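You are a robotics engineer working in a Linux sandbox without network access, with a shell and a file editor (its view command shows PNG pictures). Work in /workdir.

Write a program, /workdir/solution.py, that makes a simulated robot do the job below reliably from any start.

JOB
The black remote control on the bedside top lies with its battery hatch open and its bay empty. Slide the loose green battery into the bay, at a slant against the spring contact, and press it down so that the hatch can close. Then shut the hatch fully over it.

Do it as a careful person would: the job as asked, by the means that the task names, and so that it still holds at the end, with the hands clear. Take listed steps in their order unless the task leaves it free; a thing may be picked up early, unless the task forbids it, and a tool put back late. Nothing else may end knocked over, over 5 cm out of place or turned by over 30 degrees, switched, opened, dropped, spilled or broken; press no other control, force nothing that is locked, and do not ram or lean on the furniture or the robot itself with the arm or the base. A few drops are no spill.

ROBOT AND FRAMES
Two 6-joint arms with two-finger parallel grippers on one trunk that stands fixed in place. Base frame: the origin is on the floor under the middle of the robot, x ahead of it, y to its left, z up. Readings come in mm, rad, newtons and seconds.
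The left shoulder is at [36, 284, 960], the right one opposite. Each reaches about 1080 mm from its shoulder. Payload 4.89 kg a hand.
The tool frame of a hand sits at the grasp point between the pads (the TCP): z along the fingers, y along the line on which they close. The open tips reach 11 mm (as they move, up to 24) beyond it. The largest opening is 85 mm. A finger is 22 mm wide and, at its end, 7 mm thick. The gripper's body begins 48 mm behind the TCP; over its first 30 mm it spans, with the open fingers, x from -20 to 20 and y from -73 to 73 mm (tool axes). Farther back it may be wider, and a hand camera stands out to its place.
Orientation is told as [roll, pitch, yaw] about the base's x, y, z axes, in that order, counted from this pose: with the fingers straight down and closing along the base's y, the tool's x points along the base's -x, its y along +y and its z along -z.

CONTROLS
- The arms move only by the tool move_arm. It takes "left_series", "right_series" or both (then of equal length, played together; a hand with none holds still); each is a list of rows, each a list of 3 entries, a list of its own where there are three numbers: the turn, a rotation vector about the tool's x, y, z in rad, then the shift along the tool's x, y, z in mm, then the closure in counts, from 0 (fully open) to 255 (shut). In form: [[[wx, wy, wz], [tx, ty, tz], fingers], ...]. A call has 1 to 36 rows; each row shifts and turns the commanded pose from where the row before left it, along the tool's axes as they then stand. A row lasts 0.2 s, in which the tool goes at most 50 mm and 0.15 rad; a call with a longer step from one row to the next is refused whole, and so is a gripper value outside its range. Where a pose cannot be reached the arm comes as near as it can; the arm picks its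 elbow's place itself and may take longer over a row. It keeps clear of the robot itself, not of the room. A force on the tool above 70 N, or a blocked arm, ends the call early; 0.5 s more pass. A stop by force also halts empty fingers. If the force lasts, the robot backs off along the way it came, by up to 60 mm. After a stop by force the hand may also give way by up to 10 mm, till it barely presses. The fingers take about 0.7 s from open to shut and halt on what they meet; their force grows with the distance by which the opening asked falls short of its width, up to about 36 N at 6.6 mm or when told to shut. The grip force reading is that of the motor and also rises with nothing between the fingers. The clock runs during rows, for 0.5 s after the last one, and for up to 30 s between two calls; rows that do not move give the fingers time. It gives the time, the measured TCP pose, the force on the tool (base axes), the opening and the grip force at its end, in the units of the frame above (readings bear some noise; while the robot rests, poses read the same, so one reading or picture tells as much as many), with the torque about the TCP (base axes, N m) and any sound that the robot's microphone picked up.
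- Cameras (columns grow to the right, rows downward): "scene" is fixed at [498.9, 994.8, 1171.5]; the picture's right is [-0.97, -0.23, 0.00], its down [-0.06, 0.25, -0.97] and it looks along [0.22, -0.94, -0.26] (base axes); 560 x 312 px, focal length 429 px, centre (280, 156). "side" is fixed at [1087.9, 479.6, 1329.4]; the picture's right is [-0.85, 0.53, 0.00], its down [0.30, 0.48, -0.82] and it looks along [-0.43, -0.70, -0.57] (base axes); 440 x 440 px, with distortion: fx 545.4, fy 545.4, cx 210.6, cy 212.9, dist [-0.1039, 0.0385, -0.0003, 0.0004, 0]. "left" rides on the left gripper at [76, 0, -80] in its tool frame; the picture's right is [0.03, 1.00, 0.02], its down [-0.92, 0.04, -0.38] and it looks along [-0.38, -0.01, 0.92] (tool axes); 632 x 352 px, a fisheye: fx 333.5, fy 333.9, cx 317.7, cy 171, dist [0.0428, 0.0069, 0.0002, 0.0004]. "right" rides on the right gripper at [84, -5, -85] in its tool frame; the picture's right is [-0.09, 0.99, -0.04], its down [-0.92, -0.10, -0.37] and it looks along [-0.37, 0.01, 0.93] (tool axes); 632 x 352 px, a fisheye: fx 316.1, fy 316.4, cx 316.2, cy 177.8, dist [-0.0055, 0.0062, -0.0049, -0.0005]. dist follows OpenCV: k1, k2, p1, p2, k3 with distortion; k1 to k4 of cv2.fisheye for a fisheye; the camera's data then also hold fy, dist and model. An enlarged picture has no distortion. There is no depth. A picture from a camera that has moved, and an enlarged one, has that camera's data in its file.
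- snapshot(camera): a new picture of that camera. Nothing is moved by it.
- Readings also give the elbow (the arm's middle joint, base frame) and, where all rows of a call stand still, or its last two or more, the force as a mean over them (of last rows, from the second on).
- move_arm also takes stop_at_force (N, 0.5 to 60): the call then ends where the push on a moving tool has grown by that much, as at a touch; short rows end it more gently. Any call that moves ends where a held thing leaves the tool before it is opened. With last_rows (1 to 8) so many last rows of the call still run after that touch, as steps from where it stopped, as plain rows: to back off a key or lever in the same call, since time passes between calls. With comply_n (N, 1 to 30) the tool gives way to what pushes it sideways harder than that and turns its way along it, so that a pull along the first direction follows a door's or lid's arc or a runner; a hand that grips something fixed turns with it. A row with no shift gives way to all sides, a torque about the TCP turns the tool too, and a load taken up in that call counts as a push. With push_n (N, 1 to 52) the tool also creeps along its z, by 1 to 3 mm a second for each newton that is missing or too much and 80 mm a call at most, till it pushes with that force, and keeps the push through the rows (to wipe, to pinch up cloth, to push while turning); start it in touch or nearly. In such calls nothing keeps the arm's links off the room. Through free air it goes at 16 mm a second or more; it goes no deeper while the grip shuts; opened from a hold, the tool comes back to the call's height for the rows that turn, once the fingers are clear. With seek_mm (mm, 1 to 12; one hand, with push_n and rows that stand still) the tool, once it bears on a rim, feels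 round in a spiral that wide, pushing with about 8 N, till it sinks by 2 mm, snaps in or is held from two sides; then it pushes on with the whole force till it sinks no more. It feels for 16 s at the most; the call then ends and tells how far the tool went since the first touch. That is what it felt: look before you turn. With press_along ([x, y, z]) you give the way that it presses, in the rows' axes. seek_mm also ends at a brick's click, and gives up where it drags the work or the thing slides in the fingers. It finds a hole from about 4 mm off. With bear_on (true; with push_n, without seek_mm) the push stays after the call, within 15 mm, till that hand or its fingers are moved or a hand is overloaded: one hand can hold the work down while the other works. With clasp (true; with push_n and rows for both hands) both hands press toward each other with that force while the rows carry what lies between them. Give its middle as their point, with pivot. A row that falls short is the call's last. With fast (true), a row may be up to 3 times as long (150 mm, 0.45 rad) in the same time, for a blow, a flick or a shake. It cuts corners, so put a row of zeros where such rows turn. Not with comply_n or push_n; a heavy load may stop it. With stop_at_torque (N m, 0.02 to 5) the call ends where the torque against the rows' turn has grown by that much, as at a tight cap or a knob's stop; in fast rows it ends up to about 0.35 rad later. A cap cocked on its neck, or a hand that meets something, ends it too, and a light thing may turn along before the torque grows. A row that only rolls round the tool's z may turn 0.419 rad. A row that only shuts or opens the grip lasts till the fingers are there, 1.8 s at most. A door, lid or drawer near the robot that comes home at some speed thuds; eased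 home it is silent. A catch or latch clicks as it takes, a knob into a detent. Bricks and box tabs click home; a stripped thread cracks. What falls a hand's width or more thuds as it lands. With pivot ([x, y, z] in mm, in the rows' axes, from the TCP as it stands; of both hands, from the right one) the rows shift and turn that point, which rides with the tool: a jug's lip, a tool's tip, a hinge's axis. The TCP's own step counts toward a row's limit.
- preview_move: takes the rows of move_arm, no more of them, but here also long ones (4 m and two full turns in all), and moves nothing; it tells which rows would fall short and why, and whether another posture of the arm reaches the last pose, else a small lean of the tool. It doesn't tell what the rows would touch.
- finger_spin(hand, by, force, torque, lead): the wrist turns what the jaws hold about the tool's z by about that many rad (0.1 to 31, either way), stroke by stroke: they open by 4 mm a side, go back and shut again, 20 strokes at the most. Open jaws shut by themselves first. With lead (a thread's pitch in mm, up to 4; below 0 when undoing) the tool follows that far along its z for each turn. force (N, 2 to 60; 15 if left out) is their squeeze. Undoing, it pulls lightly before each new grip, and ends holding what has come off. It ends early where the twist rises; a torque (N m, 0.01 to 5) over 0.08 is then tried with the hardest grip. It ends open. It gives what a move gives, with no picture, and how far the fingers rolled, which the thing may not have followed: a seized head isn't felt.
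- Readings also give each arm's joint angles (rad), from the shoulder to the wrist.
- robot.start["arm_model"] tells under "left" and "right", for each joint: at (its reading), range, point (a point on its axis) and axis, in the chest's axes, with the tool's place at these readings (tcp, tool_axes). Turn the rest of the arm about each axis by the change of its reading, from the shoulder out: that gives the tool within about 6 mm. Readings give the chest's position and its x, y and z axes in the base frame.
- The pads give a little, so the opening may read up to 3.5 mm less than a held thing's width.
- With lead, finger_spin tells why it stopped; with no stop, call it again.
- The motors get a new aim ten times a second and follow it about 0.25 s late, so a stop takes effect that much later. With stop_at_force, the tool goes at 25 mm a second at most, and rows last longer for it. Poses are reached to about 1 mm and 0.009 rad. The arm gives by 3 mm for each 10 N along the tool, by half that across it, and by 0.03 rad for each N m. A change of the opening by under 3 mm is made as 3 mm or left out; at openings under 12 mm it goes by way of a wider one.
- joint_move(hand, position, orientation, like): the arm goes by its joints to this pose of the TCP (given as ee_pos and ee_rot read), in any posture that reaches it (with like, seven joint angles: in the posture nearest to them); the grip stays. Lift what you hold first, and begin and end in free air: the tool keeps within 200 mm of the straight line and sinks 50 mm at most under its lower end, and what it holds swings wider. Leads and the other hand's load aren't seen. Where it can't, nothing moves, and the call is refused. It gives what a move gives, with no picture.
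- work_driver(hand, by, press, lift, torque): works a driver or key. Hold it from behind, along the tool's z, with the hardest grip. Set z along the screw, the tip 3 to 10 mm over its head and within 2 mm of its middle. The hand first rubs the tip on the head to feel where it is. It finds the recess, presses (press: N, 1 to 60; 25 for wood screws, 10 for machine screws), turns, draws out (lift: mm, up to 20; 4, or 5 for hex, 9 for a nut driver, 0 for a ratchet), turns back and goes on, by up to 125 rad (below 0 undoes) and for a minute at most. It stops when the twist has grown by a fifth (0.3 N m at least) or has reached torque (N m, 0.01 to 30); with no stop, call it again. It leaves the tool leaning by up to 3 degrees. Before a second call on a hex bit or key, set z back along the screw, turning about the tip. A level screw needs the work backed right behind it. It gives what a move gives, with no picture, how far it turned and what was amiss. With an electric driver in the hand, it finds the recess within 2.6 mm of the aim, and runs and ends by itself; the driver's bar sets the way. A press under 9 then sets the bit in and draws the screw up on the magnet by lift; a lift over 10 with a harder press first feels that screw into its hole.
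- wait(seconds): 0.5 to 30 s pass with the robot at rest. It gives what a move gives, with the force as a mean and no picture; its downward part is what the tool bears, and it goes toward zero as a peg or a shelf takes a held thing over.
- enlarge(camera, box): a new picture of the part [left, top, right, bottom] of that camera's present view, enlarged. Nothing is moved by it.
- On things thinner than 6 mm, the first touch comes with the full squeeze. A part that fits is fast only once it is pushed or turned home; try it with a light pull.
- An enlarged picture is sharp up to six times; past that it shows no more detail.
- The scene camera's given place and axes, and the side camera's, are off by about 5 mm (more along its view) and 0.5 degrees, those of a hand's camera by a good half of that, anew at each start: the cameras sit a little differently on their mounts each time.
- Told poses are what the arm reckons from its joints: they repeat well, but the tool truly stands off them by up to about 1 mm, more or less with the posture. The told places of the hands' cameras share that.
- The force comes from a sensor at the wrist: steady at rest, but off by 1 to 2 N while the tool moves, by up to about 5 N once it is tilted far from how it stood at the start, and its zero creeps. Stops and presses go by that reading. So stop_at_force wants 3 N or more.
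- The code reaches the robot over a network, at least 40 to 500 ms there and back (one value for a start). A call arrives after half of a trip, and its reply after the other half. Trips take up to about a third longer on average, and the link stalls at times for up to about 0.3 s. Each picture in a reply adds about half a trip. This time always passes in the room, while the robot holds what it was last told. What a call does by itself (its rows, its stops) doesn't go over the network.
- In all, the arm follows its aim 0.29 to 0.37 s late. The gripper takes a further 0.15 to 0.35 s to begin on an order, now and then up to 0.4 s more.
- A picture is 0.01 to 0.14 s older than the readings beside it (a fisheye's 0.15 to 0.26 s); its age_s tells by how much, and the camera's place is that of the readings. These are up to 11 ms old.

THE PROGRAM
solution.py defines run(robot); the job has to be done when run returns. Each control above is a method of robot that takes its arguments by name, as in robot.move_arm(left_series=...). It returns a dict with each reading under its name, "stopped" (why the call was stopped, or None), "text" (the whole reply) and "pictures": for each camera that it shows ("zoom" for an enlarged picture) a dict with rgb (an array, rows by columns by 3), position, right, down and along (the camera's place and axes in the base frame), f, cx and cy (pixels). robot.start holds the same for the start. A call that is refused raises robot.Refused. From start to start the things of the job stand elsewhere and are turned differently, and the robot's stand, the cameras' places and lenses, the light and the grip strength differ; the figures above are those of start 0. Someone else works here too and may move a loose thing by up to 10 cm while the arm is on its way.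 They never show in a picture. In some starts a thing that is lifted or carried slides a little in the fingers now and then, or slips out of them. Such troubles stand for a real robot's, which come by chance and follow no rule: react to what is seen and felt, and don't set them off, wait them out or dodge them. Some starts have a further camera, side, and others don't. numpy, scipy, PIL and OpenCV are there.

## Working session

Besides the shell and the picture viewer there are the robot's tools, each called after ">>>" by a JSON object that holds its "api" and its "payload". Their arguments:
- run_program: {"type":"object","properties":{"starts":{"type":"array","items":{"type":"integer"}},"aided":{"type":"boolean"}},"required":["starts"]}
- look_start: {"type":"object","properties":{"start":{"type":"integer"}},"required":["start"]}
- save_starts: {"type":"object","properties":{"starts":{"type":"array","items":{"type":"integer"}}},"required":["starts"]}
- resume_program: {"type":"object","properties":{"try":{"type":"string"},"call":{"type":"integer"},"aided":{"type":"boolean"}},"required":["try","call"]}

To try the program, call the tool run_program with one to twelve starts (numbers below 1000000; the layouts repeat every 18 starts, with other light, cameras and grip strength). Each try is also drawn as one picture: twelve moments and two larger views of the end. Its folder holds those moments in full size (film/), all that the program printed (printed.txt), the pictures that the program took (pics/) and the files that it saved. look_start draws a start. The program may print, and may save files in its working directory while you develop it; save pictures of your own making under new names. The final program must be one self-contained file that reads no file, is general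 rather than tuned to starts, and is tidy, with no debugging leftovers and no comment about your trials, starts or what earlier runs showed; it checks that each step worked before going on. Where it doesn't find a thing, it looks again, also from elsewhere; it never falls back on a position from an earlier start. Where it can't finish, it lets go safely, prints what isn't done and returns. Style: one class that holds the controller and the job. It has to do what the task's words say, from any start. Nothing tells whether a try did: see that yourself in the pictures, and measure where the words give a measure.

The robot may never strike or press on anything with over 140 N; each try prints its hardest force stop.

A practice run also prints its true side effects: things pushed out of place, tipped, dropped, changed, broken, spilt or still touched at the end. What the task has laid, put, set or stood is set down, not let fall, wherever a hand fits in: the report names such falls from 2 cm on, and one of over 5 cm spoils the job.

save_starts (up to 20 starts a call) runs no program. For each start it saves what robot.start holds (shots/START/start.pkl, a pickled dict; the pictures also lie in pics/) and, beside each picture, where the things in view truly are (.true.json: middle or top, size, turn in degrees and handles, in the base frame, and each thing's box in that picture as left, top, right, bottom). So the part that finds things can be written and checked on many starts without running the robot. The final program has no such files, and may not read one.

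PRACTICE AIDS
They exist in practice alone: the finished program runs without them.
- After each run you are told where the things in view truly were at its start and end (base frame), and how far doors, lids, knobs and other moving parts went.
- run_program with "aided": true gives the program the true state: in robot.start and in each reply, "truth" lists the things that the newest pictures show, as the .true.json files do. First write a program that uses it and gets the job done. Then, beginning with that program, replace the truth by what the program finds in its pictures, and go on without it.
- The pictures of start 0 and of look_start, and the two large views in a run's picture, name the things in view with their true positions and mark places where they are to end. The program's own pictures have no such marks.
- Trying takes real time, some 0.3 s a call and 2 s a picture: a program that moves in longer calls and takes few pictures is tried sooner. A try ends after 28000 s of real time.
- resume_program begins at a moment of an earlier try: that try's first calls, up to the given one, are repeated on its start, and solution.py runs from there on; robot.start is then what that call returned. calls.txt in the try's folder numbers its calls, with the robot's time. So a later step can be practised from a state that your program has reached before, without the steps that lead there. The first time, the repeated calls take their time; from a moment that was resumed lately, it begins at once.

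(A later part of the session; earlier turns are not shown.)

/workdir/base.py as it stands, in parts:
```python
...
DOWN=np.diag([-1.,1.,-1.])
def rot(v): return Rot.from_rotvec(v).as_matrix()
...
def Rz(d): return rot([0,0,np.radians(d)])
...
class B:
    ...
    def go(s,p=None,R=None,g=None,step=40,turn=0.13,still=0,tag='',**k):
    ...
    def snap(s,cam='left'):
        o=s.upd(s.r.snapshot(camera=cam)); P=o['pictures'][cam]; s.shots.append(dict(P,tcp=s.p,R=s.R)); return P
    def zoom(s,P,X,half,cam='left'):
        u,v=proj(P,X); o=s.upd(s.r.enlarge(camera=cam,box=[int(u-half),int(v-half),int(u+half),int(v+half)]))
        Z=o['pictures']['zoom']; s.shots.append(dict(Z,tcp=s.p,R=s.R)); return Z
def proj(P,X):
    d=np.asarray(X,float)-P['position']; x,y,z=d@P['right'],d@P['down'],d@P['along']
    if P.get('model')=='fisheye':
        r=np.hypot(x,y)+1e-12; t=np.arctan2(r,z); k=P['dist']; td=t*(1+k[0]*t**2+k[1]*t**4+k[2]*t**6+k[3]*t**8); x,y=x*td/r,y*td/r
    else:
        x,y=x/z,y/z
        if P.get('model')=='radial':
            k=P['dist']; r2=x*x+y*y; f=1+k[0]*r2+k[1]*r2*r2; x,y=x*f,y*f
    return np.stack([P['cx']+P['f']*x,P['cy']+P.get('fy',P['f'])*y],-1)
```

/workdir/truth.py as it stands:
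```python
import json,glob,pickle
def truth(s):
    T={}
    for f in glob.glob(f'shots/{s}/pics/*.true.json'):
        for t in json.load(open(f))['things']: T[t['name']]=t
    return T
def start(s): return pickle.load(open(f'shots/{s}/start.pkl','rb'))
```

View /workdir/pics/m.png

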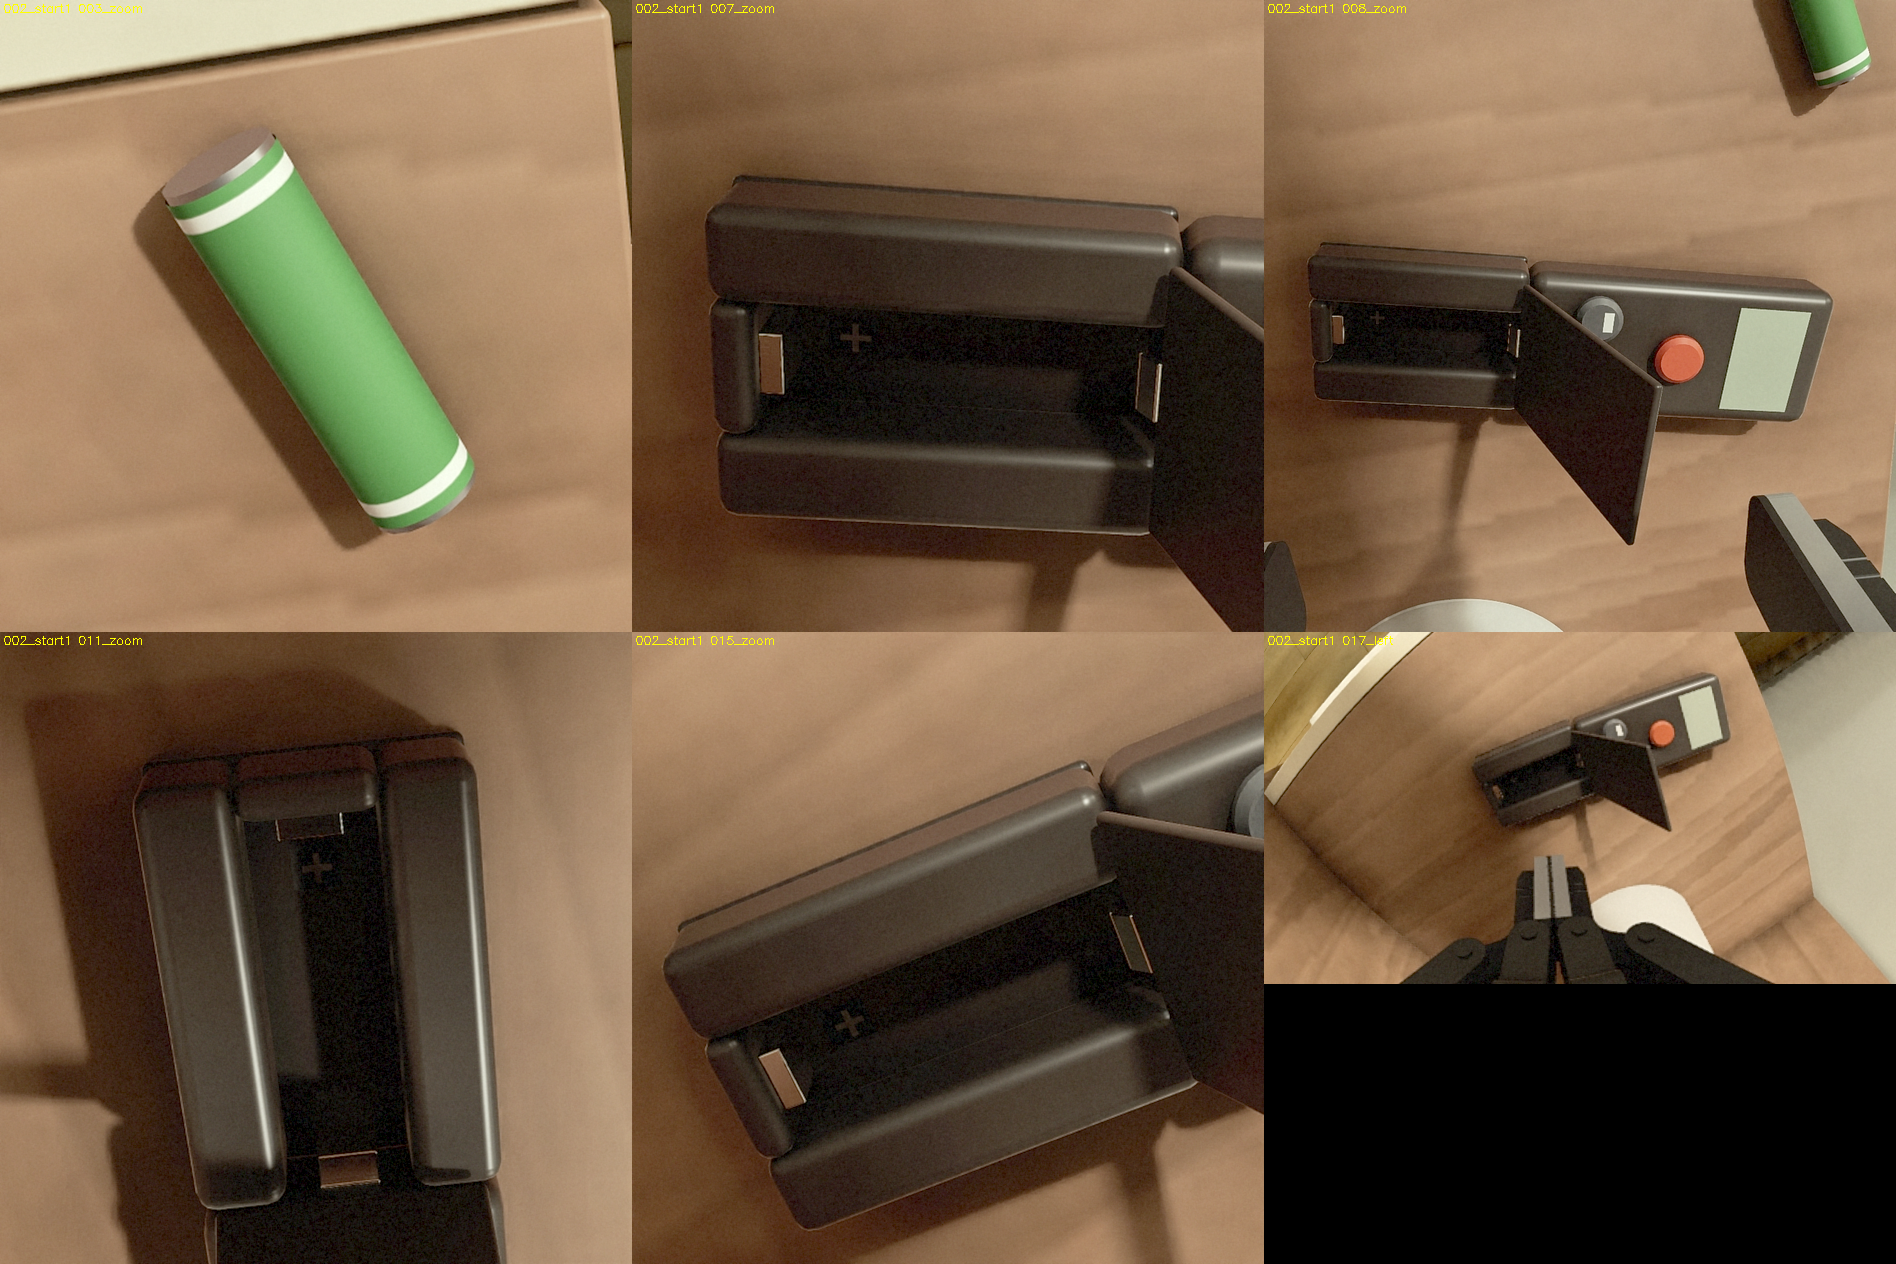

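```bash
cd /workdir; cat > util.py <<'E'
from base import *
import json
def load(f):
    P=json.load(open(f.replace('.png','.json')))
    for k in ('position','right','down','along','dist'):
        if k in P: P[k]=np.array(P[k],float)
    P['rgb']=cv2.imread(f)[:,:,::-1].copy(); return P
def ray(P,uv):
    uv=np.asarray(uv,float); x=(uv[...,0]-P['cx'])/P['f']; y=(uv[...,1]-P['cy'])/P.get('fy',P['f'])
    if P.get('model')=='fisheye':
        td=np.hypot(x,y)+1e-12; t=td.copy(); k=P['dist']
        for _ in range(10): t=td/(1+k[0]*t**2+k[1]*t**4+k[2]*t**6+k[3]*t**8)
        x,y,z=x*np.sin(t)/td,y*np.sin(t)/td,np.cos(t)
    else:
        if P.get('model')=='radial':
            x0,y0=x,y;k=P['dist']
            for _ in range(10): r2=x*x+y*y; f=1+k[0]*r2+k[1]*r2*r2; x,y=x0/f,y0/f
        z=np.ones_like(x)
    d=np.stack([x,y,z],-1)@np.array([P['right'],P['down'],P['along']]); return d/np.linalg.norm(d,axis=-1,keepdims=True)
def onz(P,uv,z):
    d=ray(P,uv); return P['position']+d*((z-P['position'][2])/d[...,2])[...,None]
def tri(obs):
    A=np.zeros((3,3));b=np.zeros(3)
    for P,uv in obs:
        d=ray(P,uv);M=np.eye(3)-np.outer(d,d);A+=M;b+=M@P['position']
    X=np.linalg.solve(A,b); return X,[float(np.round(np.linalg.norm(proj(P,X)-uv),1)) for P,uv in obs]
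E
sed -i 's/box=\[int(u-half),int(v-half),int(u+half),int(v+half)\]/box=[max(0,int(u-half)),max(0,int(v-half)),min(P["rgb"].shape[1],int(u+half)),min(P["rgb"].shape[0],int(v+half))]/' base.py
cat runs/002_start1/pics/007_zoom.json; echo
python3 -c "
from util import *
from truth import *
d='runs/002_start1/pics/'
A,Bz,C,D=[load(d+f'{n:03d}_zoom.png') for n in (7,8,11,15)]
R=Rz(-8.7); o=np.array([811,61,694.])
def t(n,*ob):
    X,e=tri(ob); print(n,R.T@(X-o),e)
t('spring top -x',(A,(1160-632,364)),(C,(321,1188-632)),(D,(1131-632,914-632)))
t('spring top +x',(A,(1157-632,421)),(C,(379,1183-632)),(D,(1152-632,972-632)))
t('spring bot -x',(A,(1140-632,353)),(C,(319,1156-632)),(D,(1110-632,913-632)))
t('spring bot +x',(A,(1137-632,407)),(C,(376,1152-632)),(D,(1130-632,968-632)))
t('ramp a',(A,(760-632,334)),(D,(759-632,1056-632)))
t('ramp b',(A,(782-632,335)),(C,(279,839-632)),(D,(779-632,1049-632)))
t('ramp c',(A,(784-632,394)),(C,(343,833-632)),(D,(805-632,1101-632)))
t('ramp d',(A,(762-632,392)),(D,(785-632,1108-632)))
t('plus',(A,(855-632,338)),(C,(316,868-632)),(D,(849-632,1023-632)))
"
python3 - <<'E'
import cv2,numpy as np,sys
sys.path.insert(0,'/workdir')
from truth import *
d=start(14)['pictures']
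a=cv2.resize(d['scene']['rgb'][:,:330,::-1],None,fx=3,fy=3,interpolation=cv2.INTER_CUBIC)
b=cv2.resize(d['side']['rgb'][40:352,40:340,::-1],None,fx=3,fy=3,interpolation=cv2.INTER_CUBIC)
cv2.imwrite('pics/m.png',np.hstack([a,b]))
E
```

```text
{"position": [741.1, 89.0, 909.4], "right": [0.0665, 0.9955, 0.0684], "down": [0.9103, -0.0885, 0.4045], "along": [0.4086, 0.0353, -0.912], "f": 1397.8, "cx": 575.6, "cy": 452.6, "age_s": 0.222}
spring top -x [ 0.4  29.77 18.67] [11.3, 31.6, 23.9]
spring top +x [-1.21 26.77 35.8 ] [19.0, 30.2, 14.3]
spring bot -x [ 0.49 26.89 13.69] [10.4, 29.4, 22.3]
spring bot +x [-1.23 24.15 31.07] [18.4, 30.0, 14.4]
ramp a [-10.27 -23.83  40.38] [1.1, 1.0]
ramp b [ -0.01 -25.89  16.42] [11.6, 33.5, 21.7]
ramp c [ -1.09 -24.51  32.12] [21.1, 37.1, 15.6]
ramp d [ -2.95 -23.47  42.22] [1.0, 0.9]
plus [ -0.5  -17.03  11.47] [4.9, 0.6, 4.2]
```

View /workdir/pics/m.png

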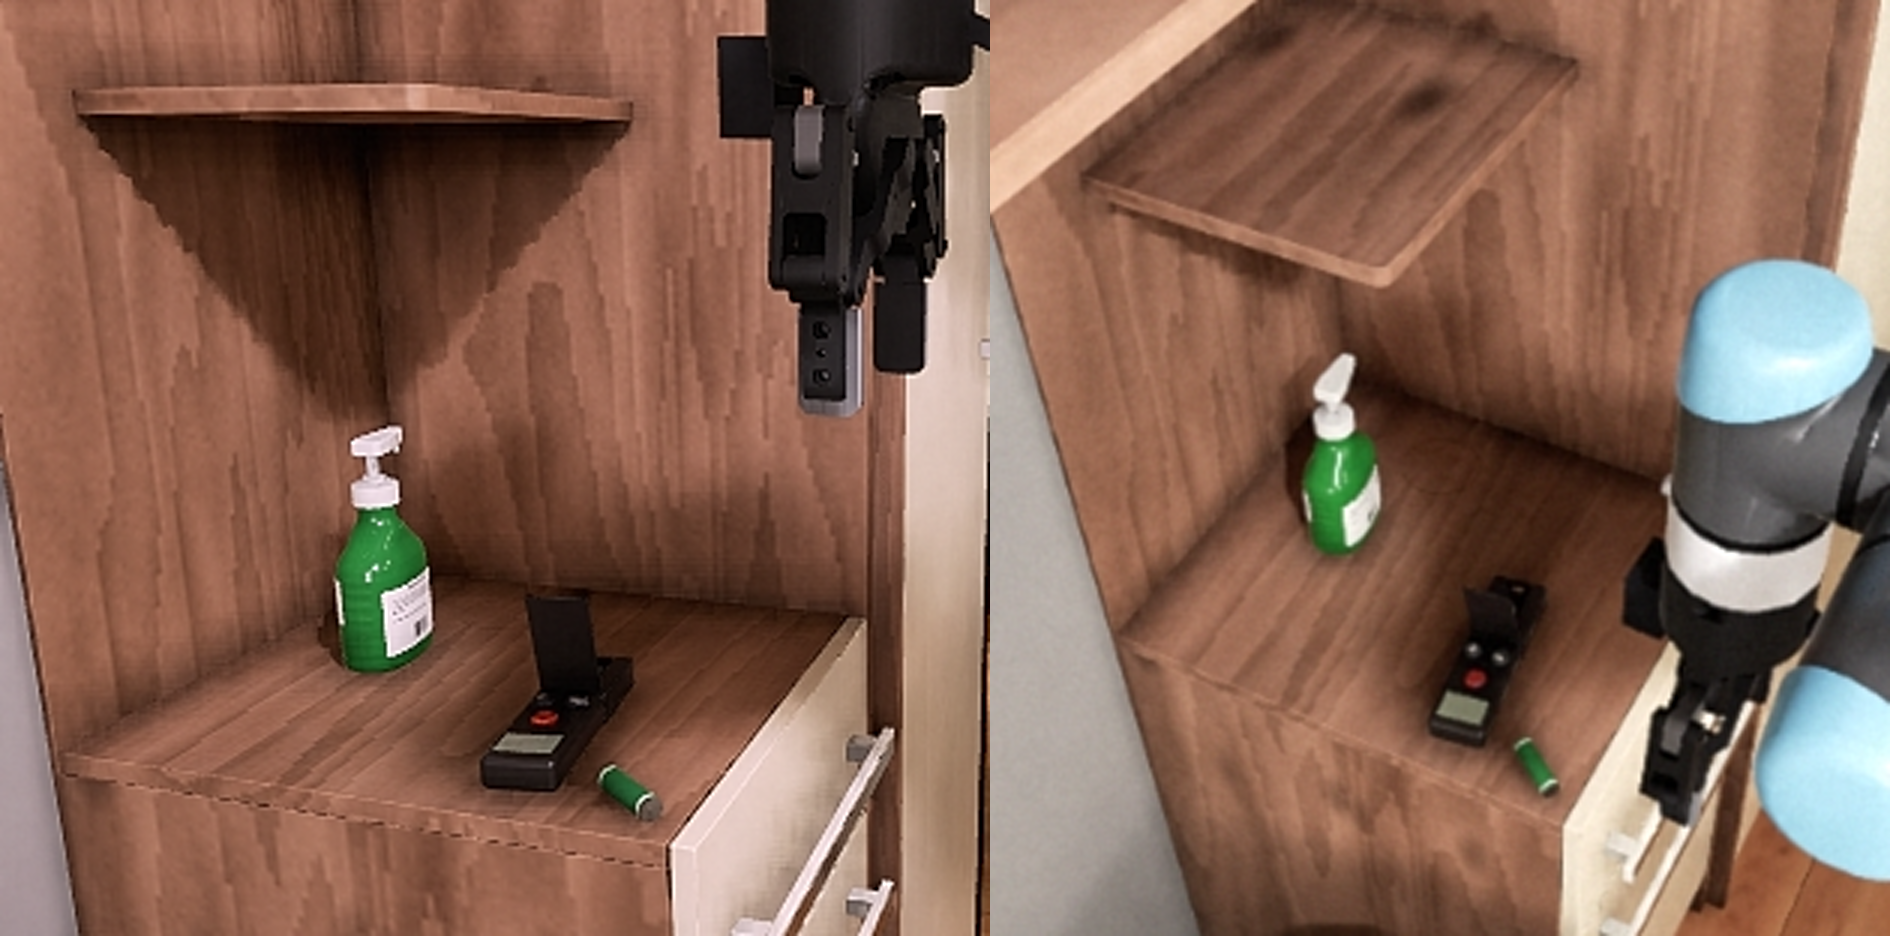

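```bash
cd /workdir; python3 -c "
from util import *
from truth import *
d='runs/002_start1/pics/'
A,Bz,C,D=[load(d+f'{n:03d}_zoom.png') for n in (7,8,11,15)]
R=Rz(-8.7); o=np.array([811,61,694.])
def t(n,*ob):
    X,e=tri(ob); print(n,R.T@(X-o),e)
t('spring top -x',(A,(1160-632,364)),(C,(379,1183-632)),(D,(1131-632,914-632)))
t('spring top +x',(A,(1157-632,421)),(C,(321,1188-632)),(D,(1152-632,972-632)))
t('spring bot -x',(A,(1140-632,353)),(C,(376,1152-632)),(D,(1110-632,913-632)))
t('spring bot +x',(A,(1137-632,407)),(C,(319,1156-632)),(D,(1130-632,968-632)))
t('ramp b',(A,(782-632,335)),(C,(343,833-632)),(D,(779-632,1049-632)))
t('ramp c',(A,(784-632,394)),(C,(279,839-632)),(D,(805-632,1101-632)))
t('plus',(A,(855-632,338)),(C,(316,868-632)),(D,(849-632,1023-632)))
P=start(14)['pictures']
def u(n,a,b):
    X,e=tri([(P['scene'],(np.array(a)+.5)/3),(P['side'],(np.array(b)-[990,0]+.5)/3+40)]); print(n,X,e)
u('shelf back-left top',(76,93),(1086,175))
u('shelf front-left top',(420,85),(1388,270))
u('shelf front-right top',(631,102),(1577,62))
u('top back-left',(62,757),(1120,635))
u('top front-left',(668,843),(1562,820))
u('power',(544,716),(1475,678))
print('top front-right',onz(P['scene'],np.array([850,618])/3,640))
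print('top back-right',onz(P['side'],np.array([1355-990,378])/3+40,640))
for s in range(18):
    T=truth(s); d=T['narrow wardrobe door']; pv=np.array(d['pivot']); c=np.array(d['centre']); v=c-pv
    yaw=np.degrees(np.arctan2(v[0],-v[1]))-1.5; sc=np.hypot(*v[:2])/200; R=Rz(yaw)
    bay=np.array(T['remote control battery bay']['top']); bat=np.array(T['rechargeable battery']['centre'])
    print(s,'yaw %.1f sc %.3f sz %.3f'%(yaw,sc,v[2]/1130),'bay',R.T@(bay-pv)/sc,'yaw',T['remote control battery bay']['yaw']-round(yaw),'bat',R.T@(bat-pv)/sc,T['rechargeable battery']['size'][1]/sc)
"

```

```text
spring top -x [-4.7  28.35 27.07] [5.3, 1.1, 5.9]
spring top +x [ 4.23 28.32 26.8 ] [6.8, 0.7, 6.6]
spring bot -x [-4.62 25.61 22.43] [5.3, 0.7, 4.8]
spring bot +x [ 4.19 25.56 21.77] [6.4, 0.9, 5.7]
ramp b [ -4.82 -25.17  23.9 ] [5.5, 2.0, 3.4]
ramp c [  4.05 -25.27  23.86] [6.2, 2.1, 4.0]
plus [ -0.5  -17.03  11.47] [4.9, 0.6, 4.2]
shelf back-left top [1142.44  171.67 1012.19] [1.6, 1.3]
shelf front-left top [ 916.09  162.51 1013.84] [1.3, 1.2]
shelf front-right top [ 929.45 -103.65 1013.3 ] [1.1, 1.1]
top back-left [1138.83  249.31  632.07] [1.0, 0.7]
top front-left [752.45 232.46 637.12] [0.7, 0.5]
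power [859.66 170.81 664.42] [0.7, 0.5]
top front-right [762.96 -96.91 640.  ]
top back-right [1139.7   -90.62  640.  ]
0 yaw -6.6 sc 1.064 sz 1.063 bay [219.43 155.07 673.71] yaw -15.0 bat [ 82.33 350.1  677.47] 50.740026314435255
1 yaw 4.4 sc 1.066 sz 1.042 bay [144.11 232.61 659.67] yaw -13.0 bat [ 67.88 354.27 663.42] 50.6712883831503
2 yaw 4.7 sc 1.026 sz 1.052 bay [162.76 101.17 691.09] yaw -9.0 bat [ 86.94 299.02 694.99] 50.68649859817225
3 yaw -6.3 sc 0.963 sz 1.027 bay [184.09 244.73 718.34] yaw 13.0 bat [ 70.53 365.94 722.5 ] 49.82728791224398
4 yaw 2.4 sc 1.037 sz 1.131 bay [190.9  136.82 734.55] yaw -11.0 bat [ 85.19 286.88 738.41] 50.1270311039796
5 yaw -0.3 sc 0.960 sz 1.013 bay [108.6  141.18 711.3 ] yaw -16.0 bat [ 66.78 365.91 715.47] 49.98915283640561
6 yaw -2.1 sc 0.965 sz 1.014 bay [230.99 148.43 707.73] yaw -16.0 bat [131.12 384.3  711.88] 50.77447592617845
7 yaw -3.9 sc 0.941 sz 0.997 bay [167.71 194.79 714.25] yaw 18.0 bat [146.64 361.67 718.5 ] 49.954792034156036
8 yaw -4.0 sc 1.036 sz 1.019 bay [181.39 229.4  663.14] yaw 8.0 bat [ 78.5 303.5 667. ] 50.19412583039913
9 yaw -0.6 sc 0.945 sz 0.895 bay [160.73 215.4  638.01] yaw -18.0 bat [ 53.62 341.27 642.25] 50.78725320551614
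10 yaw -4.8 sc 1.052 sz 1.046 bay [158.92 233.67 670.34] yaw -10.0 bat [ 69.05 338.76 674.14] 50.393981642353104
11 yaw -2.4 sc 0.930 sz 1.006 bay [189.1  133.91 728.94] yaw -15.0 bat [ 66.43 261.07 733.24] 50.531062117214894
12 yaw 0.6 sc 0.961 sz 0.931 bay [171.01 230.39 653.73] yaw 13.0 bat [ 52.69 366.94 657.9 ] 51.007777898248875
13 yaw 2.9 sc 1.043 sz 0.996 bay [159.17 205.05 644.25] yaw 10.0 bat [ 87.93 276.81 648.09] 49.85272427507907
14 yaw 2.3 sc 0.972 sz 0.967 bay [157.11 242.73 670.66] yaw 9.0 bat [ 71.27 359.47 674.78] 50.402427603954834
15 yaw -2.1 sc 0.950 sz 0.903 bay [191.91 137.65 641.02] yaw -8.0 bat [122.98 351.05 644.17] 50.52351678020419
16 yaw 3.6 sc 0.954 sz 0.947 bay [152.91 208.86 668.91] yaw -14.0 bat [ 98.59 363.56 673.1 ] 50.325276831250726
17 yaw -1.5 sc 1.030 sz 1.136 bay [187.46 147.68 743.69] yaw -7.0 bat [ 88.8  354.87 747.57] 50.48543689320388
```

```bash
cd /workdir; cat > e2.py <<'E'
def run(robot):
    b=B(robot)
    b.go([620,330,930],DOWN,g=213,still=4)
    P=b.snap('scene'); b.zoom(P,b.p+[0,0,140],160,'scene')
    P=b.snap(); b.zoom(P,b.p,80)
    b.go([620,330,930],Rz(-25)@DOWN)
    P=b.snap('scene'); b.zoom(P,b.p+[0,0,60],110,'scene')
    b.go([620,330,930],Rz(65)@DOWN)
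    b.zoom(P,b.p+[0,0,60],110,'scene'); b.zoom(P,b.p,40,'scene')
    for g in (255,200,180,150,100): b.go(g=g,still=4,tag=g)
    bay=np.array(b.T['battery bay']['top']); t=b.T['rechargeable battery']; bat=np.array(t['centre'])
    a=Rz(t['yaw'])@[0,1,0]
    R=Rz(t['yaw']+90)@DOWN   # camera at the plus side
    gp=bat-a*18
    b.go(gp+[0,0,90],R,g=130)
    P=b.snap(); b.zoom(P,bat,80)
    b.go(gp+[0,0,19.5],R,step=15)
    b.go(g=255,still=5,tag='grip')
    b.go(b.p+[0,0,50],step=15)
    P=b.snap(); b.zoom(P,b.p+[0,0,-20],110)
    print(b.T['rechargeable battery'])
    pickle.dump(b.shots,open('shots.pkl','wb'))
E
cat base.py e2.py > solution.py
```

```text
(no output)
```

>>> {"api": "run_program", "payload": {"starts": [1], "aided": true}}

```text
start 1: the program ran to its end; ended at 33 s after 24 calls; force stops 0; side effects: none; picture: runs/003_start1/film.png
truly, at the start (base frame, mm): rechargeable battery middle [720.0, 184.0, 701.0], turned 115.0 degrees; remote control battery bay top [811.0, 61.0, 697.0], turned -9.0 degrees; remote control battery hatch middle [817.0, 103.0, 752.0], turned to 110.0 degrees (shut 0.0, open 110.0); narrow wardrobe door middle [699.0, -410.0, 1172.0], turned to 0.0 degrees (shut 0.0, open 88.0); remote control power key middle [823.0, 141.0, 719.0], slid to -0.0 (shut 0.0, open 2.0); remote control minus key middle [807.0, 116.0, 719.0], slid to -0.0 (shut 0.0, open 2.0); remote control middle [818.0, 108.0, 705.0], turned -9.0 degrees; remote control plus key middle [831.0, 112.0, 719.0], slid to -0.0 (shut 0.0, open 2.0); remote control spring contact middle [815.0, 88.0, 706.0], slid to -0.0 (shut 0.0, open 3.0)
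truly, at the end (base frame, mm): rechargeable battery middle [720.0, 184.0, 701.0], turned 115.0 degrees; remote control battery bay top [811.0, 61.0, 697.0], turned -9.0 degrees; remote control battery hatch middle [817.0, 103.0, 752.0], turned to 110.0 degrees (shut 0.0, open 110.0); remote control power key middle [823.0, 141.0, 719.0], slid to -0.0 (shut 0.0, open 2.0); remote control minus key middle [807.0, 116.0, 719.0], slid to -0.0 (shut 0.0, open 2.0); remote control plus key middle [831.0, 112.0, 719.0], slid to -0.0 (shut 0.0, open 2.0); remote control middle [818.0, 108.0, 705.0], turned -9.0 degrees; remote control spring contact middle [815.0, 88.0, 706.0], slid to -0.0 (shut 0.0, open 3.0); toilet roll middle [996.0, 51.0, 743.0], turned 112.0 degrees; narrow wardrobe door middle [699.0, -410.0, 1172.0], turned to 0.0 degrees (shut 0.0, open 88.0); right bedside drawer middle [822.0, 42.0, 580.0], slid to 0.0 (shut 0.0, open 299.0)
truly, parts that move: remote control battery hatch turns from 0 (shut) to 110 (open) degrees: 110 at the start, 110 to 110 on the way, 110 at the end; narrow wardrobe door turns from 0 (shut) to 88 (open) degrees: 0 at the start, 0 to 0 on the way, 0 at the end; remote control power key slides from 0 (shut) to 2 (open) mm: -0 at the start, -0 to -0 on the way, -0 at the end; remote control minus key slides from 0 (shut) to 2 (open) mm: -0 at the start, -0 to -0 on the way, -0 at the end; remote control plus key slides from 0 (shut) to 2 (open) mm: -0 at the start, -0 to -0 on the way, -0 at the end; remote control spring contact slides from 0 (shut) to 3 (open) mm: -0 at the start, -0 to -0 on the way, -0 at the end; right bedside drawer slides from 0 (shut) to 299 (open) mm: 0 at the start, 0 to 0 on the way, 0 at the end
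 t 2.2 p [620.6 329.7 929.7] err [ 0.6 -0.3 -0.3] rerr [-0.    0.11  0.11] F [-0.4  0.3 -0.2] w 13.9 0.1 None []
 t 5.2 p [619.8 329.9 930. ] err [-0.2 -0.1  0. ] rerr [ 0.05  0.1  -0.38] F [ 0.1  0.4 -0.1] w 13.9 0.1 None []
 t 9.4 p [619.7 329.9 930.2] err [-0.3 -0.1  0.2] rerr [ 0.16 -0.2  -0.03] F [-0.2  0.1 -0.4] w 13.9 0.0 None []
255 t 12.3 p [619.7 329.9 930.2] err [0. 0. 0.] rerr [ 0.  -0.   0.4] F [0.  0.3 0.1] w 0.0 29.7 None []
200 t 14.6 p [619.7 329.9 930.2] err [0. 0. 0.] rerr [0. 0. 0.] F [-0.1  0.3 -0.1] w 18.0 0.0 None []
180 t 16.9 p [619.7 329.9 930.2] err [0. 0. 0.] rerr [0. 0. 0.] F [-0.1  0.5 -0.1] w 24.8 0.1 None []
150 t 19.2 p [619.7 329.9 930.2] err [0. 0. 0.] rerr [0. 0. 0.] F [-0.2  0.3 -0.4] w 34.8 0.1 None []
100 t 21.5 p [619.7 329.9 930.2] err [0. 0. 0.] rerr [0. 0. 0.] F [ 0.1  0.2 -0.1] w 52.0 0.0 None []
 t 25.4 p [707.4 226.3 825.4] err [-28.91  34.69  34.4 ] rerr [ -0.3    0.08 -34.49] F [-0.3 -0.2 -0.1] w 42.0 0.1 None []
 t 27.1 p [708.5 226.3 824.4] err [-27.81  34.69 103.9 ] rerr [ -0.3    0.08 -34.6 ] F [-0.1  0.4 -0.5] w 42.0 0.1 None []
grip t 30.1 p [708.4 226.3 824.4] err [-0.1  0.   0. ] rerr [0. 0. 0.] F [-0.2  0.  -0.4] w 0.0 31.9 None []
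 t 31.8 p [708.1 226.3 873.8] err [-0.3  0.  -0.6] rerr [0. 0. 0.] F [ 0.1  0.2 -0.1] w 0.0 32.0 None []
{'name': 'rechargeable battery', 'centre': [720.0, 184.0, 701.0], 'size': [15.0, 54.0, 14.0], 'yaw': 115.0, 'tilt': 0, 'foot_top_z': [694.0, 708.0]}
```

```bash
cd /workdir; ls runs/003_start1/pics/*zoom.png; python3 - <<'E'
from util import *
S=pickle.load(open('runs/003_start1/shots.pkl','rb'))
ims=[]
for i in (1,5,6,7):
    P=S[i]; im=(255*(P['rgb'][:,:,::-1]/255.)**.55).astype(np.uint8).copy()
    ax=0 if i in(1,5) else 1
    st=50 if i==1 else 20 if i<7 else 10
    for a in range(-200,201,st):
        for z in range(-400,41,st):
            q=np.zeros(3); q[ax]=a; q[2]=z
            u,v=proj(P,P['tcp']+P['R']@q); cv2.circle(im,(int(u),int(v)),2 if a==0 or z%100==0 else 1,(0,0,255) if a==0 or z%100==0 else (0,255,255),-1)
    ims.append(cv2.resize(im,(560,560)))
    print(P['R'].T@(P['position']-P['tcp']))
print(S[2]['R'].T@(S[2]['position']-S[2]['tcp']))
cv2.imwrite('pics/m.png',np.vstack([np.hstack(ims[:2]),np.hstack(ims[2:])]))
from truth import *
for s in range(20):
    d=start(s); P=d['pictures']['left']; print(s,DOWN.T@(P['position']-d['left_ee_pos']),DOWN.T@P['along'],P['f'])
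E
```

```text
runs/003_start1/pics/003_zoom.png
runs/003_start1/pics/005_zoom.png
runs/003_start1/pics/008_zoom.png
runs/003_start1/pics/010_zoom.png
runs/003_start1/pics/011_zoom.png
runs/003_start1/pics/022_zoom.png
runs/003_start1/pics/028_zoom.png
[-215.18  448.87 -158.33]
[  -1.78  498.08 -157.6 ]
[-498.73   -5.59 -155.4 ]
[-498.73   -5.59 -155.4 ]
[ 79.37   2.06 -85.94]
0 [ 75.7  -1.1 -79.3] [-0.38 -0.01  0.93] 333.5
1 [ 78.9   1.9 -85.7] [-0.42  0.03  0.91] 334.1
2 [ 83.3   4.5 -85.6] [-0.42  0.05  0.9 ] 333.3
3 [ 77.4  -5.7 -83. ] [-0.45 -0.04  0.89] 324.5
4 [ 82.4  -6.3 -79.7] [-0.39 -0.02  0.92] 308.9
5 [ 78.8   2.  -81.4] [-0.41  0.04  0.91] 297.9
6 [ 80.4   0.7 -81.1] [-0.38 -0.02  0.93] 327.7
7 [ 82.1   4.7 -81.3] [-0.43  0.05  0.9 ] 312.0
8 [ 83.1  -3.  -80.4] [-0.37 -0.03  0.93] 300.3
9 [ 77.1   2.  -81.2] [-0.45 -0.02  0.89] 336.5
10 [ 75.5  -3.9 -79.1] [-0.41  0.01  0.91] 329.1
11 [ 78.8  -6.8 -82.5] [-0.48  0.    0.88] 321.8
12 [ 76.1   1.5 -84.3] [-0.38 -0.05  0.92] 325.5
13 [ 73.4   2.7 -79.7] [-0.47 -0.05  0.88] 341.9
14 [ 75.9   2.  -79.6] [-0.46  0.    0.89] 327.1
15 [ 79.2  -3.1 -81.7] [-0.36  0.07  0.93] 317.7
16 [ 76.8  -4.6 -82.5] [-0.38 -0.03  0.93] 304.4
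17 [ 77.5  -2.4 -81.9] [-0.35 -0.02  0.94] 294.5
18 [ 76.9  -6.  -83.5] [-0.47  0.05  0.88] 321.0
19 [ 77.4  -2.7 -80.9] [-0.43 -0.01  0.9 ] 326.8
```

View /workdir/pics/m.png

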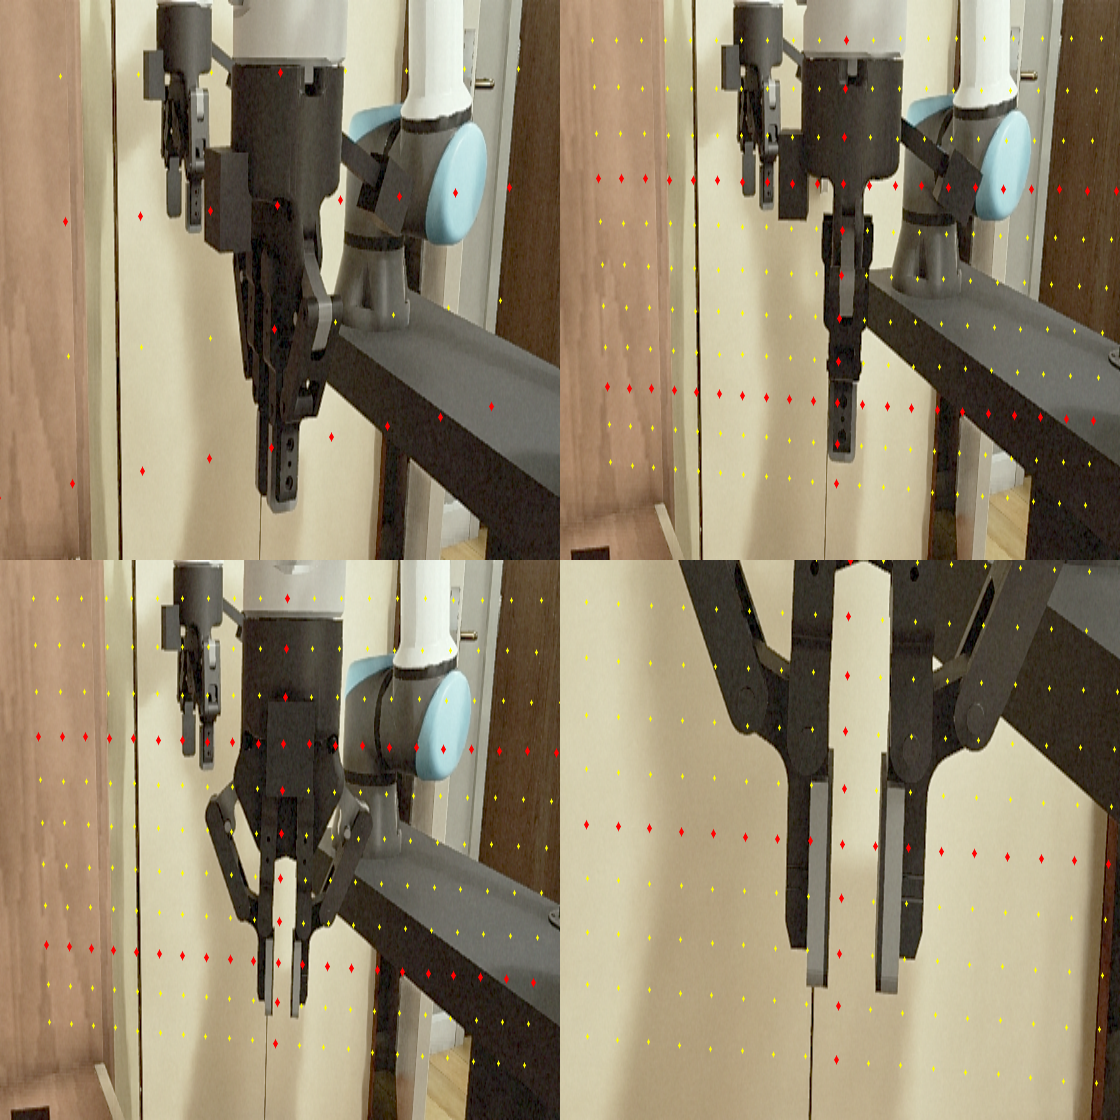

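```bash
cd /workdir; cat >> base.py <<'E'
def ik(p,R,base=np.array([60,420,960.])):
    z=R[:,2]; W=p-242*z-base; rho=np.hypot(W[0],W[1]); hd=np.arctan2(W[1],W[0])+np.arcsin(134/rho)
    h=np.array([np.cos(hd),np.sin(hd),0]); n=np.array([-h[1],h[0],0]); a=np.cross(z,n); a/=np.linalg.norm(a)
    w=W-100*a; L,H=w@h,w[2]; c=(L*L+H*H-425**2-392**2)/(2*425*392)
    q3=np.arccos(min(c,1)); q2=np.arctan2(L,H)-np.arctan2(392*np.sin(q3),425+392*np.cos(q3))
    q4=np.pi/2+q2+q3-np.arctan2(a@h,a[2]); q5=np.pi/2+np.arcsin(z@n); q6=np.arctan2(R[:,0]@np.cross(z,a),-R[:,0]@a)
    return np.array([-hd,q2,q3,q4,q5,q6]),817-np.hypot(L,H)
def turn_to(b,p,R,**k):
    q0=ik(b.p,b.R)[0][5]; q1=ik(np.array(p,float),R)[0][5]
    if abs(q1-q0)>2.5: b.go(b.p,b.R@rot([0,0,-(q1-q0)/2]),turn=.4)
    return b.go(p,R,**k)
E
cat > e3.py <<'E'
def run(robot):
    b=B(robot)
    bay=np.array(b.T['battery bay']['top']); t=b.T['rechargeable battery']; bat=np.array(t['centre'])
    a=Rz(t['yaw'])@[0,1,0]; Rr=Rz(-8.7); o=bay-[0,0,3.3]
    def st(tag):
        P=b.snap(); t=b.T['rechargeable battery']; print('   ',tag,Rr.T@(np.array(t['centre'])-o),t['yaw'],t['tilt'],t['foot_top_z'],'spring',b.T['spring contact']['now'],'bay',b.T['battery bay']['top'],b.T['battery bay']['yaw'],'hatch',b.T['battery hatch']['now']); return P
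    R=Rz(t['yaw']-90)@DOWN   # camera at the plus side
    if R[:,0]@a>0: R=Rz(180)@R
    gp=bat-a*23
    b.go(gp+[0,0,90],g=150)
    turn_to(b,gp+[0,0,90],R); print(b.last['left_joint angles'],ik(b.p,b.R))
    P=b.snap(); b.zoom(P,bat,80)
    b.go(gp+[0,0,20.5],R,step=15)
    b.go(g=255,tag='grip')
    b.go(b.p+[0,0,90],step=15)
    P=st('held'); b.zoom(P,b.p+[0,0,-20]+a*15,70)
    def pose(sl,low):
        ax=Rr@[0,np.cos(np.radians(sl)),-np.sin(np.radians(sl))]; y=Rr@[-1,0,0]
        R=np.array([-ax,y,np.cross(-ax,y)]).T
        return o+Rr@low-ax*(26.8+23)-R[:,2]*20.5,R
    p,R=pose(25,[0,14,12]); print(R)
    turn_to(b,b.p,Rz(81.3)@DOWN)
    b.go(p+[-70,0,50],R); b.go(p+[0,0,25],R)
    P=st('above'); b.zoom(P,bay+[0,0,15],130)
    b.go(p+[0,0,-4],R,step=2,stop_at_force=3,tag='down')
    P=st('down'); b.zoom(P,bay+[0,0,15],130)
    b.go(b.p+[0,0,1.5],R,still=2)
    b.go(b.p+Rr@[0,14,0],R,step=1,stop_at_force=3,tag='slide')
    P=st('slid'); b.zoom(P,bay+[0,0,15],130)
    b.go(g=190,tag='open')
    P=st('open'); b.zoom(P,bay+[0,0,15],130)
    b.go(b.p+[0,0,30])
    P=st('up'); b.zoom(P,bay+[0,0,15],130)
    pickle.dump(b.shots,open('shots.pkl','wb'))
E
cat base.py e3.py > solution.py
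```

```text
(no output)
```

>>> {"api": "run_program", "payload": {"starts": [1], "aided": true}}

```text
start 1: the program ran to its end; ended at 39 s after 29 calls; force stops 0; side effects: none; picture: runs/004_start1/film.png
truly, at the start (base frame, mm): rechargeable battery middle [720.0, 184.0, 701.0], turned 115.0 degrees; remote control battery bay top [811.0, 61.0, 697.0], turned -9.0 degrees; remote control battery hatch middle [817.0, 103.0, 752.0], turned to 110.0 degrees (shut 0.0, open 110.0); narrow wardrobe door middle [699.0, -410.0, 1172.0], turned to 0.0 degrees (shut 0.0, open 88.0); remote control power key middle [823.0, 141.0, 719.0], slid to -0.0 (shut 0.0, open 2.0); remote control minus key middle [807.0, 116.0, 719.0], slid to -0.0 (shut 0.0, open 2.0); remote control middle [818.0, 108.0, 705.0], turned -9.0 degrees; remote control plus key middle [831.0, 112.0, 719.0], slid to -0.0 (shut 0.0, open 2.0); remote control spring contact middle [815.0, 88.0, 706.0], slid to -0.0 (shut 0.0, open 3.0)
truly, at the end (base frame, mm): rechargeable battery middle [756.0, 139.0, 701.0], turned 120.0 degrees; remote control battery bay top [811.0, 61.0, 697.0], turned -9.0 degrees; remote control battery hatch middle [817.0, 103.0, 752.0], turned to 110.0 degrees (shut 0.0, open 110.0); remote control spring contact middle [815.0, 88.0, 706.0], slid to -0.0 (shut 0.0, open 3.0); remote control minus key middle [807.0, 116.0, 719.0], slid to -0.0 (shut 0.0, open 2.0); remote control plus key middle [831.0, 112.0, 719.0], slid to -0.0 (shut 0.0, open 2.0); remote control middle [818.0, 108.0, 705.0], turned -9.0 degrees; remote control power key middle [823.0, 141.0, 719.0], slid to -0.0 (shut 0.0, open 2.0); toilet roll middle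 [996.0, 51.0, 743.0], turned 112.0 degrees; right bedside drawer middle [822.0, 42.0, 580.0], slid to 0.0 (shut 0.0, open 299.0); narrow wardrobe door middle [699.0, -410.0, 1172.0], turned to 0.0 degrees (shut 0.0, open 88.0)
truly, parts that move: remote control battery hatch turns from 0 (shut) to 110 (open) degrees: 110 at the start, 110 to 110 on the way, 110 at the end; narrow wardrobe door turns from 0 (shut) to 88 (open) degrees: 0 at the start, 0 to 0 on the way, 0 at the end; remote control power key slides from 0 (shut) to 2 (open) mm: -0 at the start, -0 to -0 on the way, -0 at the end; remote control minus key slides from 0 (shut) to 2 (open) mm: -0 at the start, -0 to -0 on the way, -0 at the end; remote control plus key slides from 0 (shut) to 2 (open) mm: -0 at the start, -0 to -0 on the way, -0 at the end; remote control spring contact slides from 0 (shut) to 3 (open) mm: -0 at the start, -0 to -0 on the way, -0 at the end; right bedside drawer slides from 0 (shut) to 299 (open) mm: 0 at the start, 0 to 0 on the way, 0 at the end; right bedside door turns from 0 (shut) to 88 (open) degrees: 0 at the start, 0 to 0 on the way, 0 at the end
.2 ] rerr [-0.    0.11  0.  ] F [ 0.3 -0.1 -0.1] w 35.5 0.0 None []
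 t 4.2 p [740.7 193.4 790.8] err [0. 0. 0.] rerr [-0.14 -0.03 -0.18] F [-0.2 -0.2  0.4] w 35.5 0.1 None []
 t 7.3 p [740.7 193.2 790.8] err [-0.15 -0.52 -0.2 ] rerr [0.01 0.26 0.42] F [-0.3  0.1  0.4] w 35.5 0.1 None []
[0.134, 0.757, 0.0, 1.456, 2.21, 1.571, -2.564] (array([ 0.13,  0.76,  1.46,  2.21,  1.57, -2.56]), np.float64(206.67139944240478))
 t 9.8 p [741.1 193.9 721.5] err [0.25 0.18 0.  ] rerr [-0.11 -0.3  -0.1 ] F [0.5 0.  0.2] w 35.5 0.0 None []
grip t 11.4 p [741.  193.8 721.3] err [-0.1 -0.1 -0.2] rerr [ 0.48 -0.09  0.  ] F [ 0.1 -0.1  0.5] w 0.0 31.6 None []
 t 13.6 p [741.3 194.2 811.5] err [0.3 0.4 0.2] rerr [-0.03 -0.08 -0.  ] F [-0.4 -0.3 -0.6] w 0.0 32.4 None []
    held [-66.17  68.78   7.3 ] 120.0 0 [694.0, 708.0] spring -0.0 bay [811.0, 61.0, 697.0] -9.0 hatch 110.0
[[-0.14 -0.99 -0.06]
 [-0.9   0.15 -0.42]
 [ 0.42  0.   -0.91]]
 t 16.3 p [741.2 194.  811.9] err [-0.1 -0.2  0.4] rerr [-0.12  0.3  -0.16] F [ 0.2  0.4 -0.7] w 0.0 31.9 None []
 t 20.4 p [741.1 193.9 812. ] err [-0.2 -0.3  0.5] rerr [ 0.11 -0.42 -0.06] F [-0.4  0.2 -0.2] w 0.0 31.8 None []
 t 22.1 p [737.9  38.7 795.6] err [ 0.3  -0.09  0.27] rerr [-0.17  0.29 -0.23] F [0.5 0.2 0.3] w 0.0 32.7 None []
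 t 23.4 p [807.4  39.4 770.3] err [-0.2   0.61 -0.03] rerr [0.17 0.24 0.28] F [-0.4 -0.6  1.1] w 0.0 32.2 None []
    above [-66.17  68.78   7.3 ] 120.0 0 [694.0, 708.0] spring -0.0 bay [811.0, 61.0, 697.0] -9.0 hatch 110.0
down t 28.0 p [807.1  39.4 740.3] err [-0.5   0.61 -1.03] rerr [-0.04 -0.36  0.4 ] F [-0.3  0.2  0.5] w 0.0 32.2 None []
    down [-66.17  68.78   7.3 ] 120.0 0 [694.0, 708.0] spring -0.0 bay [811.0, 61.0, 697.0] -9.0 hatch 110.0
 t 30.1 p [807.1  39.3 742.5] err [ 0.  -0.1  0.7] rerr [ 0.09  0.09 -0.16] F [ 0.1 -0.3  0.8] w 0.0 32.4 None []
slide t 33.8 p [809.1  52.5 741.6] err [-0.12 -0.64 -0.9 ] rerr [-0.35  0.21 -0.19] F [ 0.2 -0.4  0.1] w 0.0 31.7 None []
    slid [-66.17  68.78   7.3 ] 120.0 0 [694.0, 708.0] spring -0.0 bay [811.0, 61.0, 697.0] -9.0 hatch 110.0
open t 36.2 p [809.2  52.4 741.6] err [ 0.1 -0.1  0. ] rerr [0. 0. 0.] F [ 0.1 -0.4  0.3] w 22.1 0.0 None []
    open [-66.17  68.78   7.3 ] 120.0 0 [694.0, 708.0] spring -0.0 bay [811.0, 61.0, 697.0] -9.0 hatch 110.0
 t 37.9 p [809.5  52.5 771.8] err [0.3 0.1 0.2] rerr [0. 0. 0.] F [-0.2 -0.2  0.4] w 22.1 0.1 None []
    up [-66.17  68.78   7.3 ] 120.0 0 [694.0, 708.0] spring -0.0 bay [811.0, 61.0, 697.0] -9.0 hatch 110.0
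```

```bash
cd /workdir; python3 - <<'E'
s=open('e3.py').read()
i=s.index("    R=Rz(t['yaw']-90)"); j=s.index("    b.go(gp+[0,0,20.5]")
s=s[:i]+'''    for h in (90,45,45):
        t=b.T['rechargeable battery']; bat=np.array(t['centre']); a=Rz(t['yaw'])@[0,1,0]; print(t)
        R=Rz(t['yaw']-90)@DOWN
        if R[:,0]@a>0: R=Rz(180)@R
        gp=bat-a*23
        b.go(gp+[0,0,h],g=150)
        turn_to(b,gp+[0,0,h],R); P=b.snap()
    b.zoom(P,bat,100)
'''+s[j:]
open('e3.py','w').write(s)
E
cat base.py e3.py > solution.py
```

```text
(no output)
```

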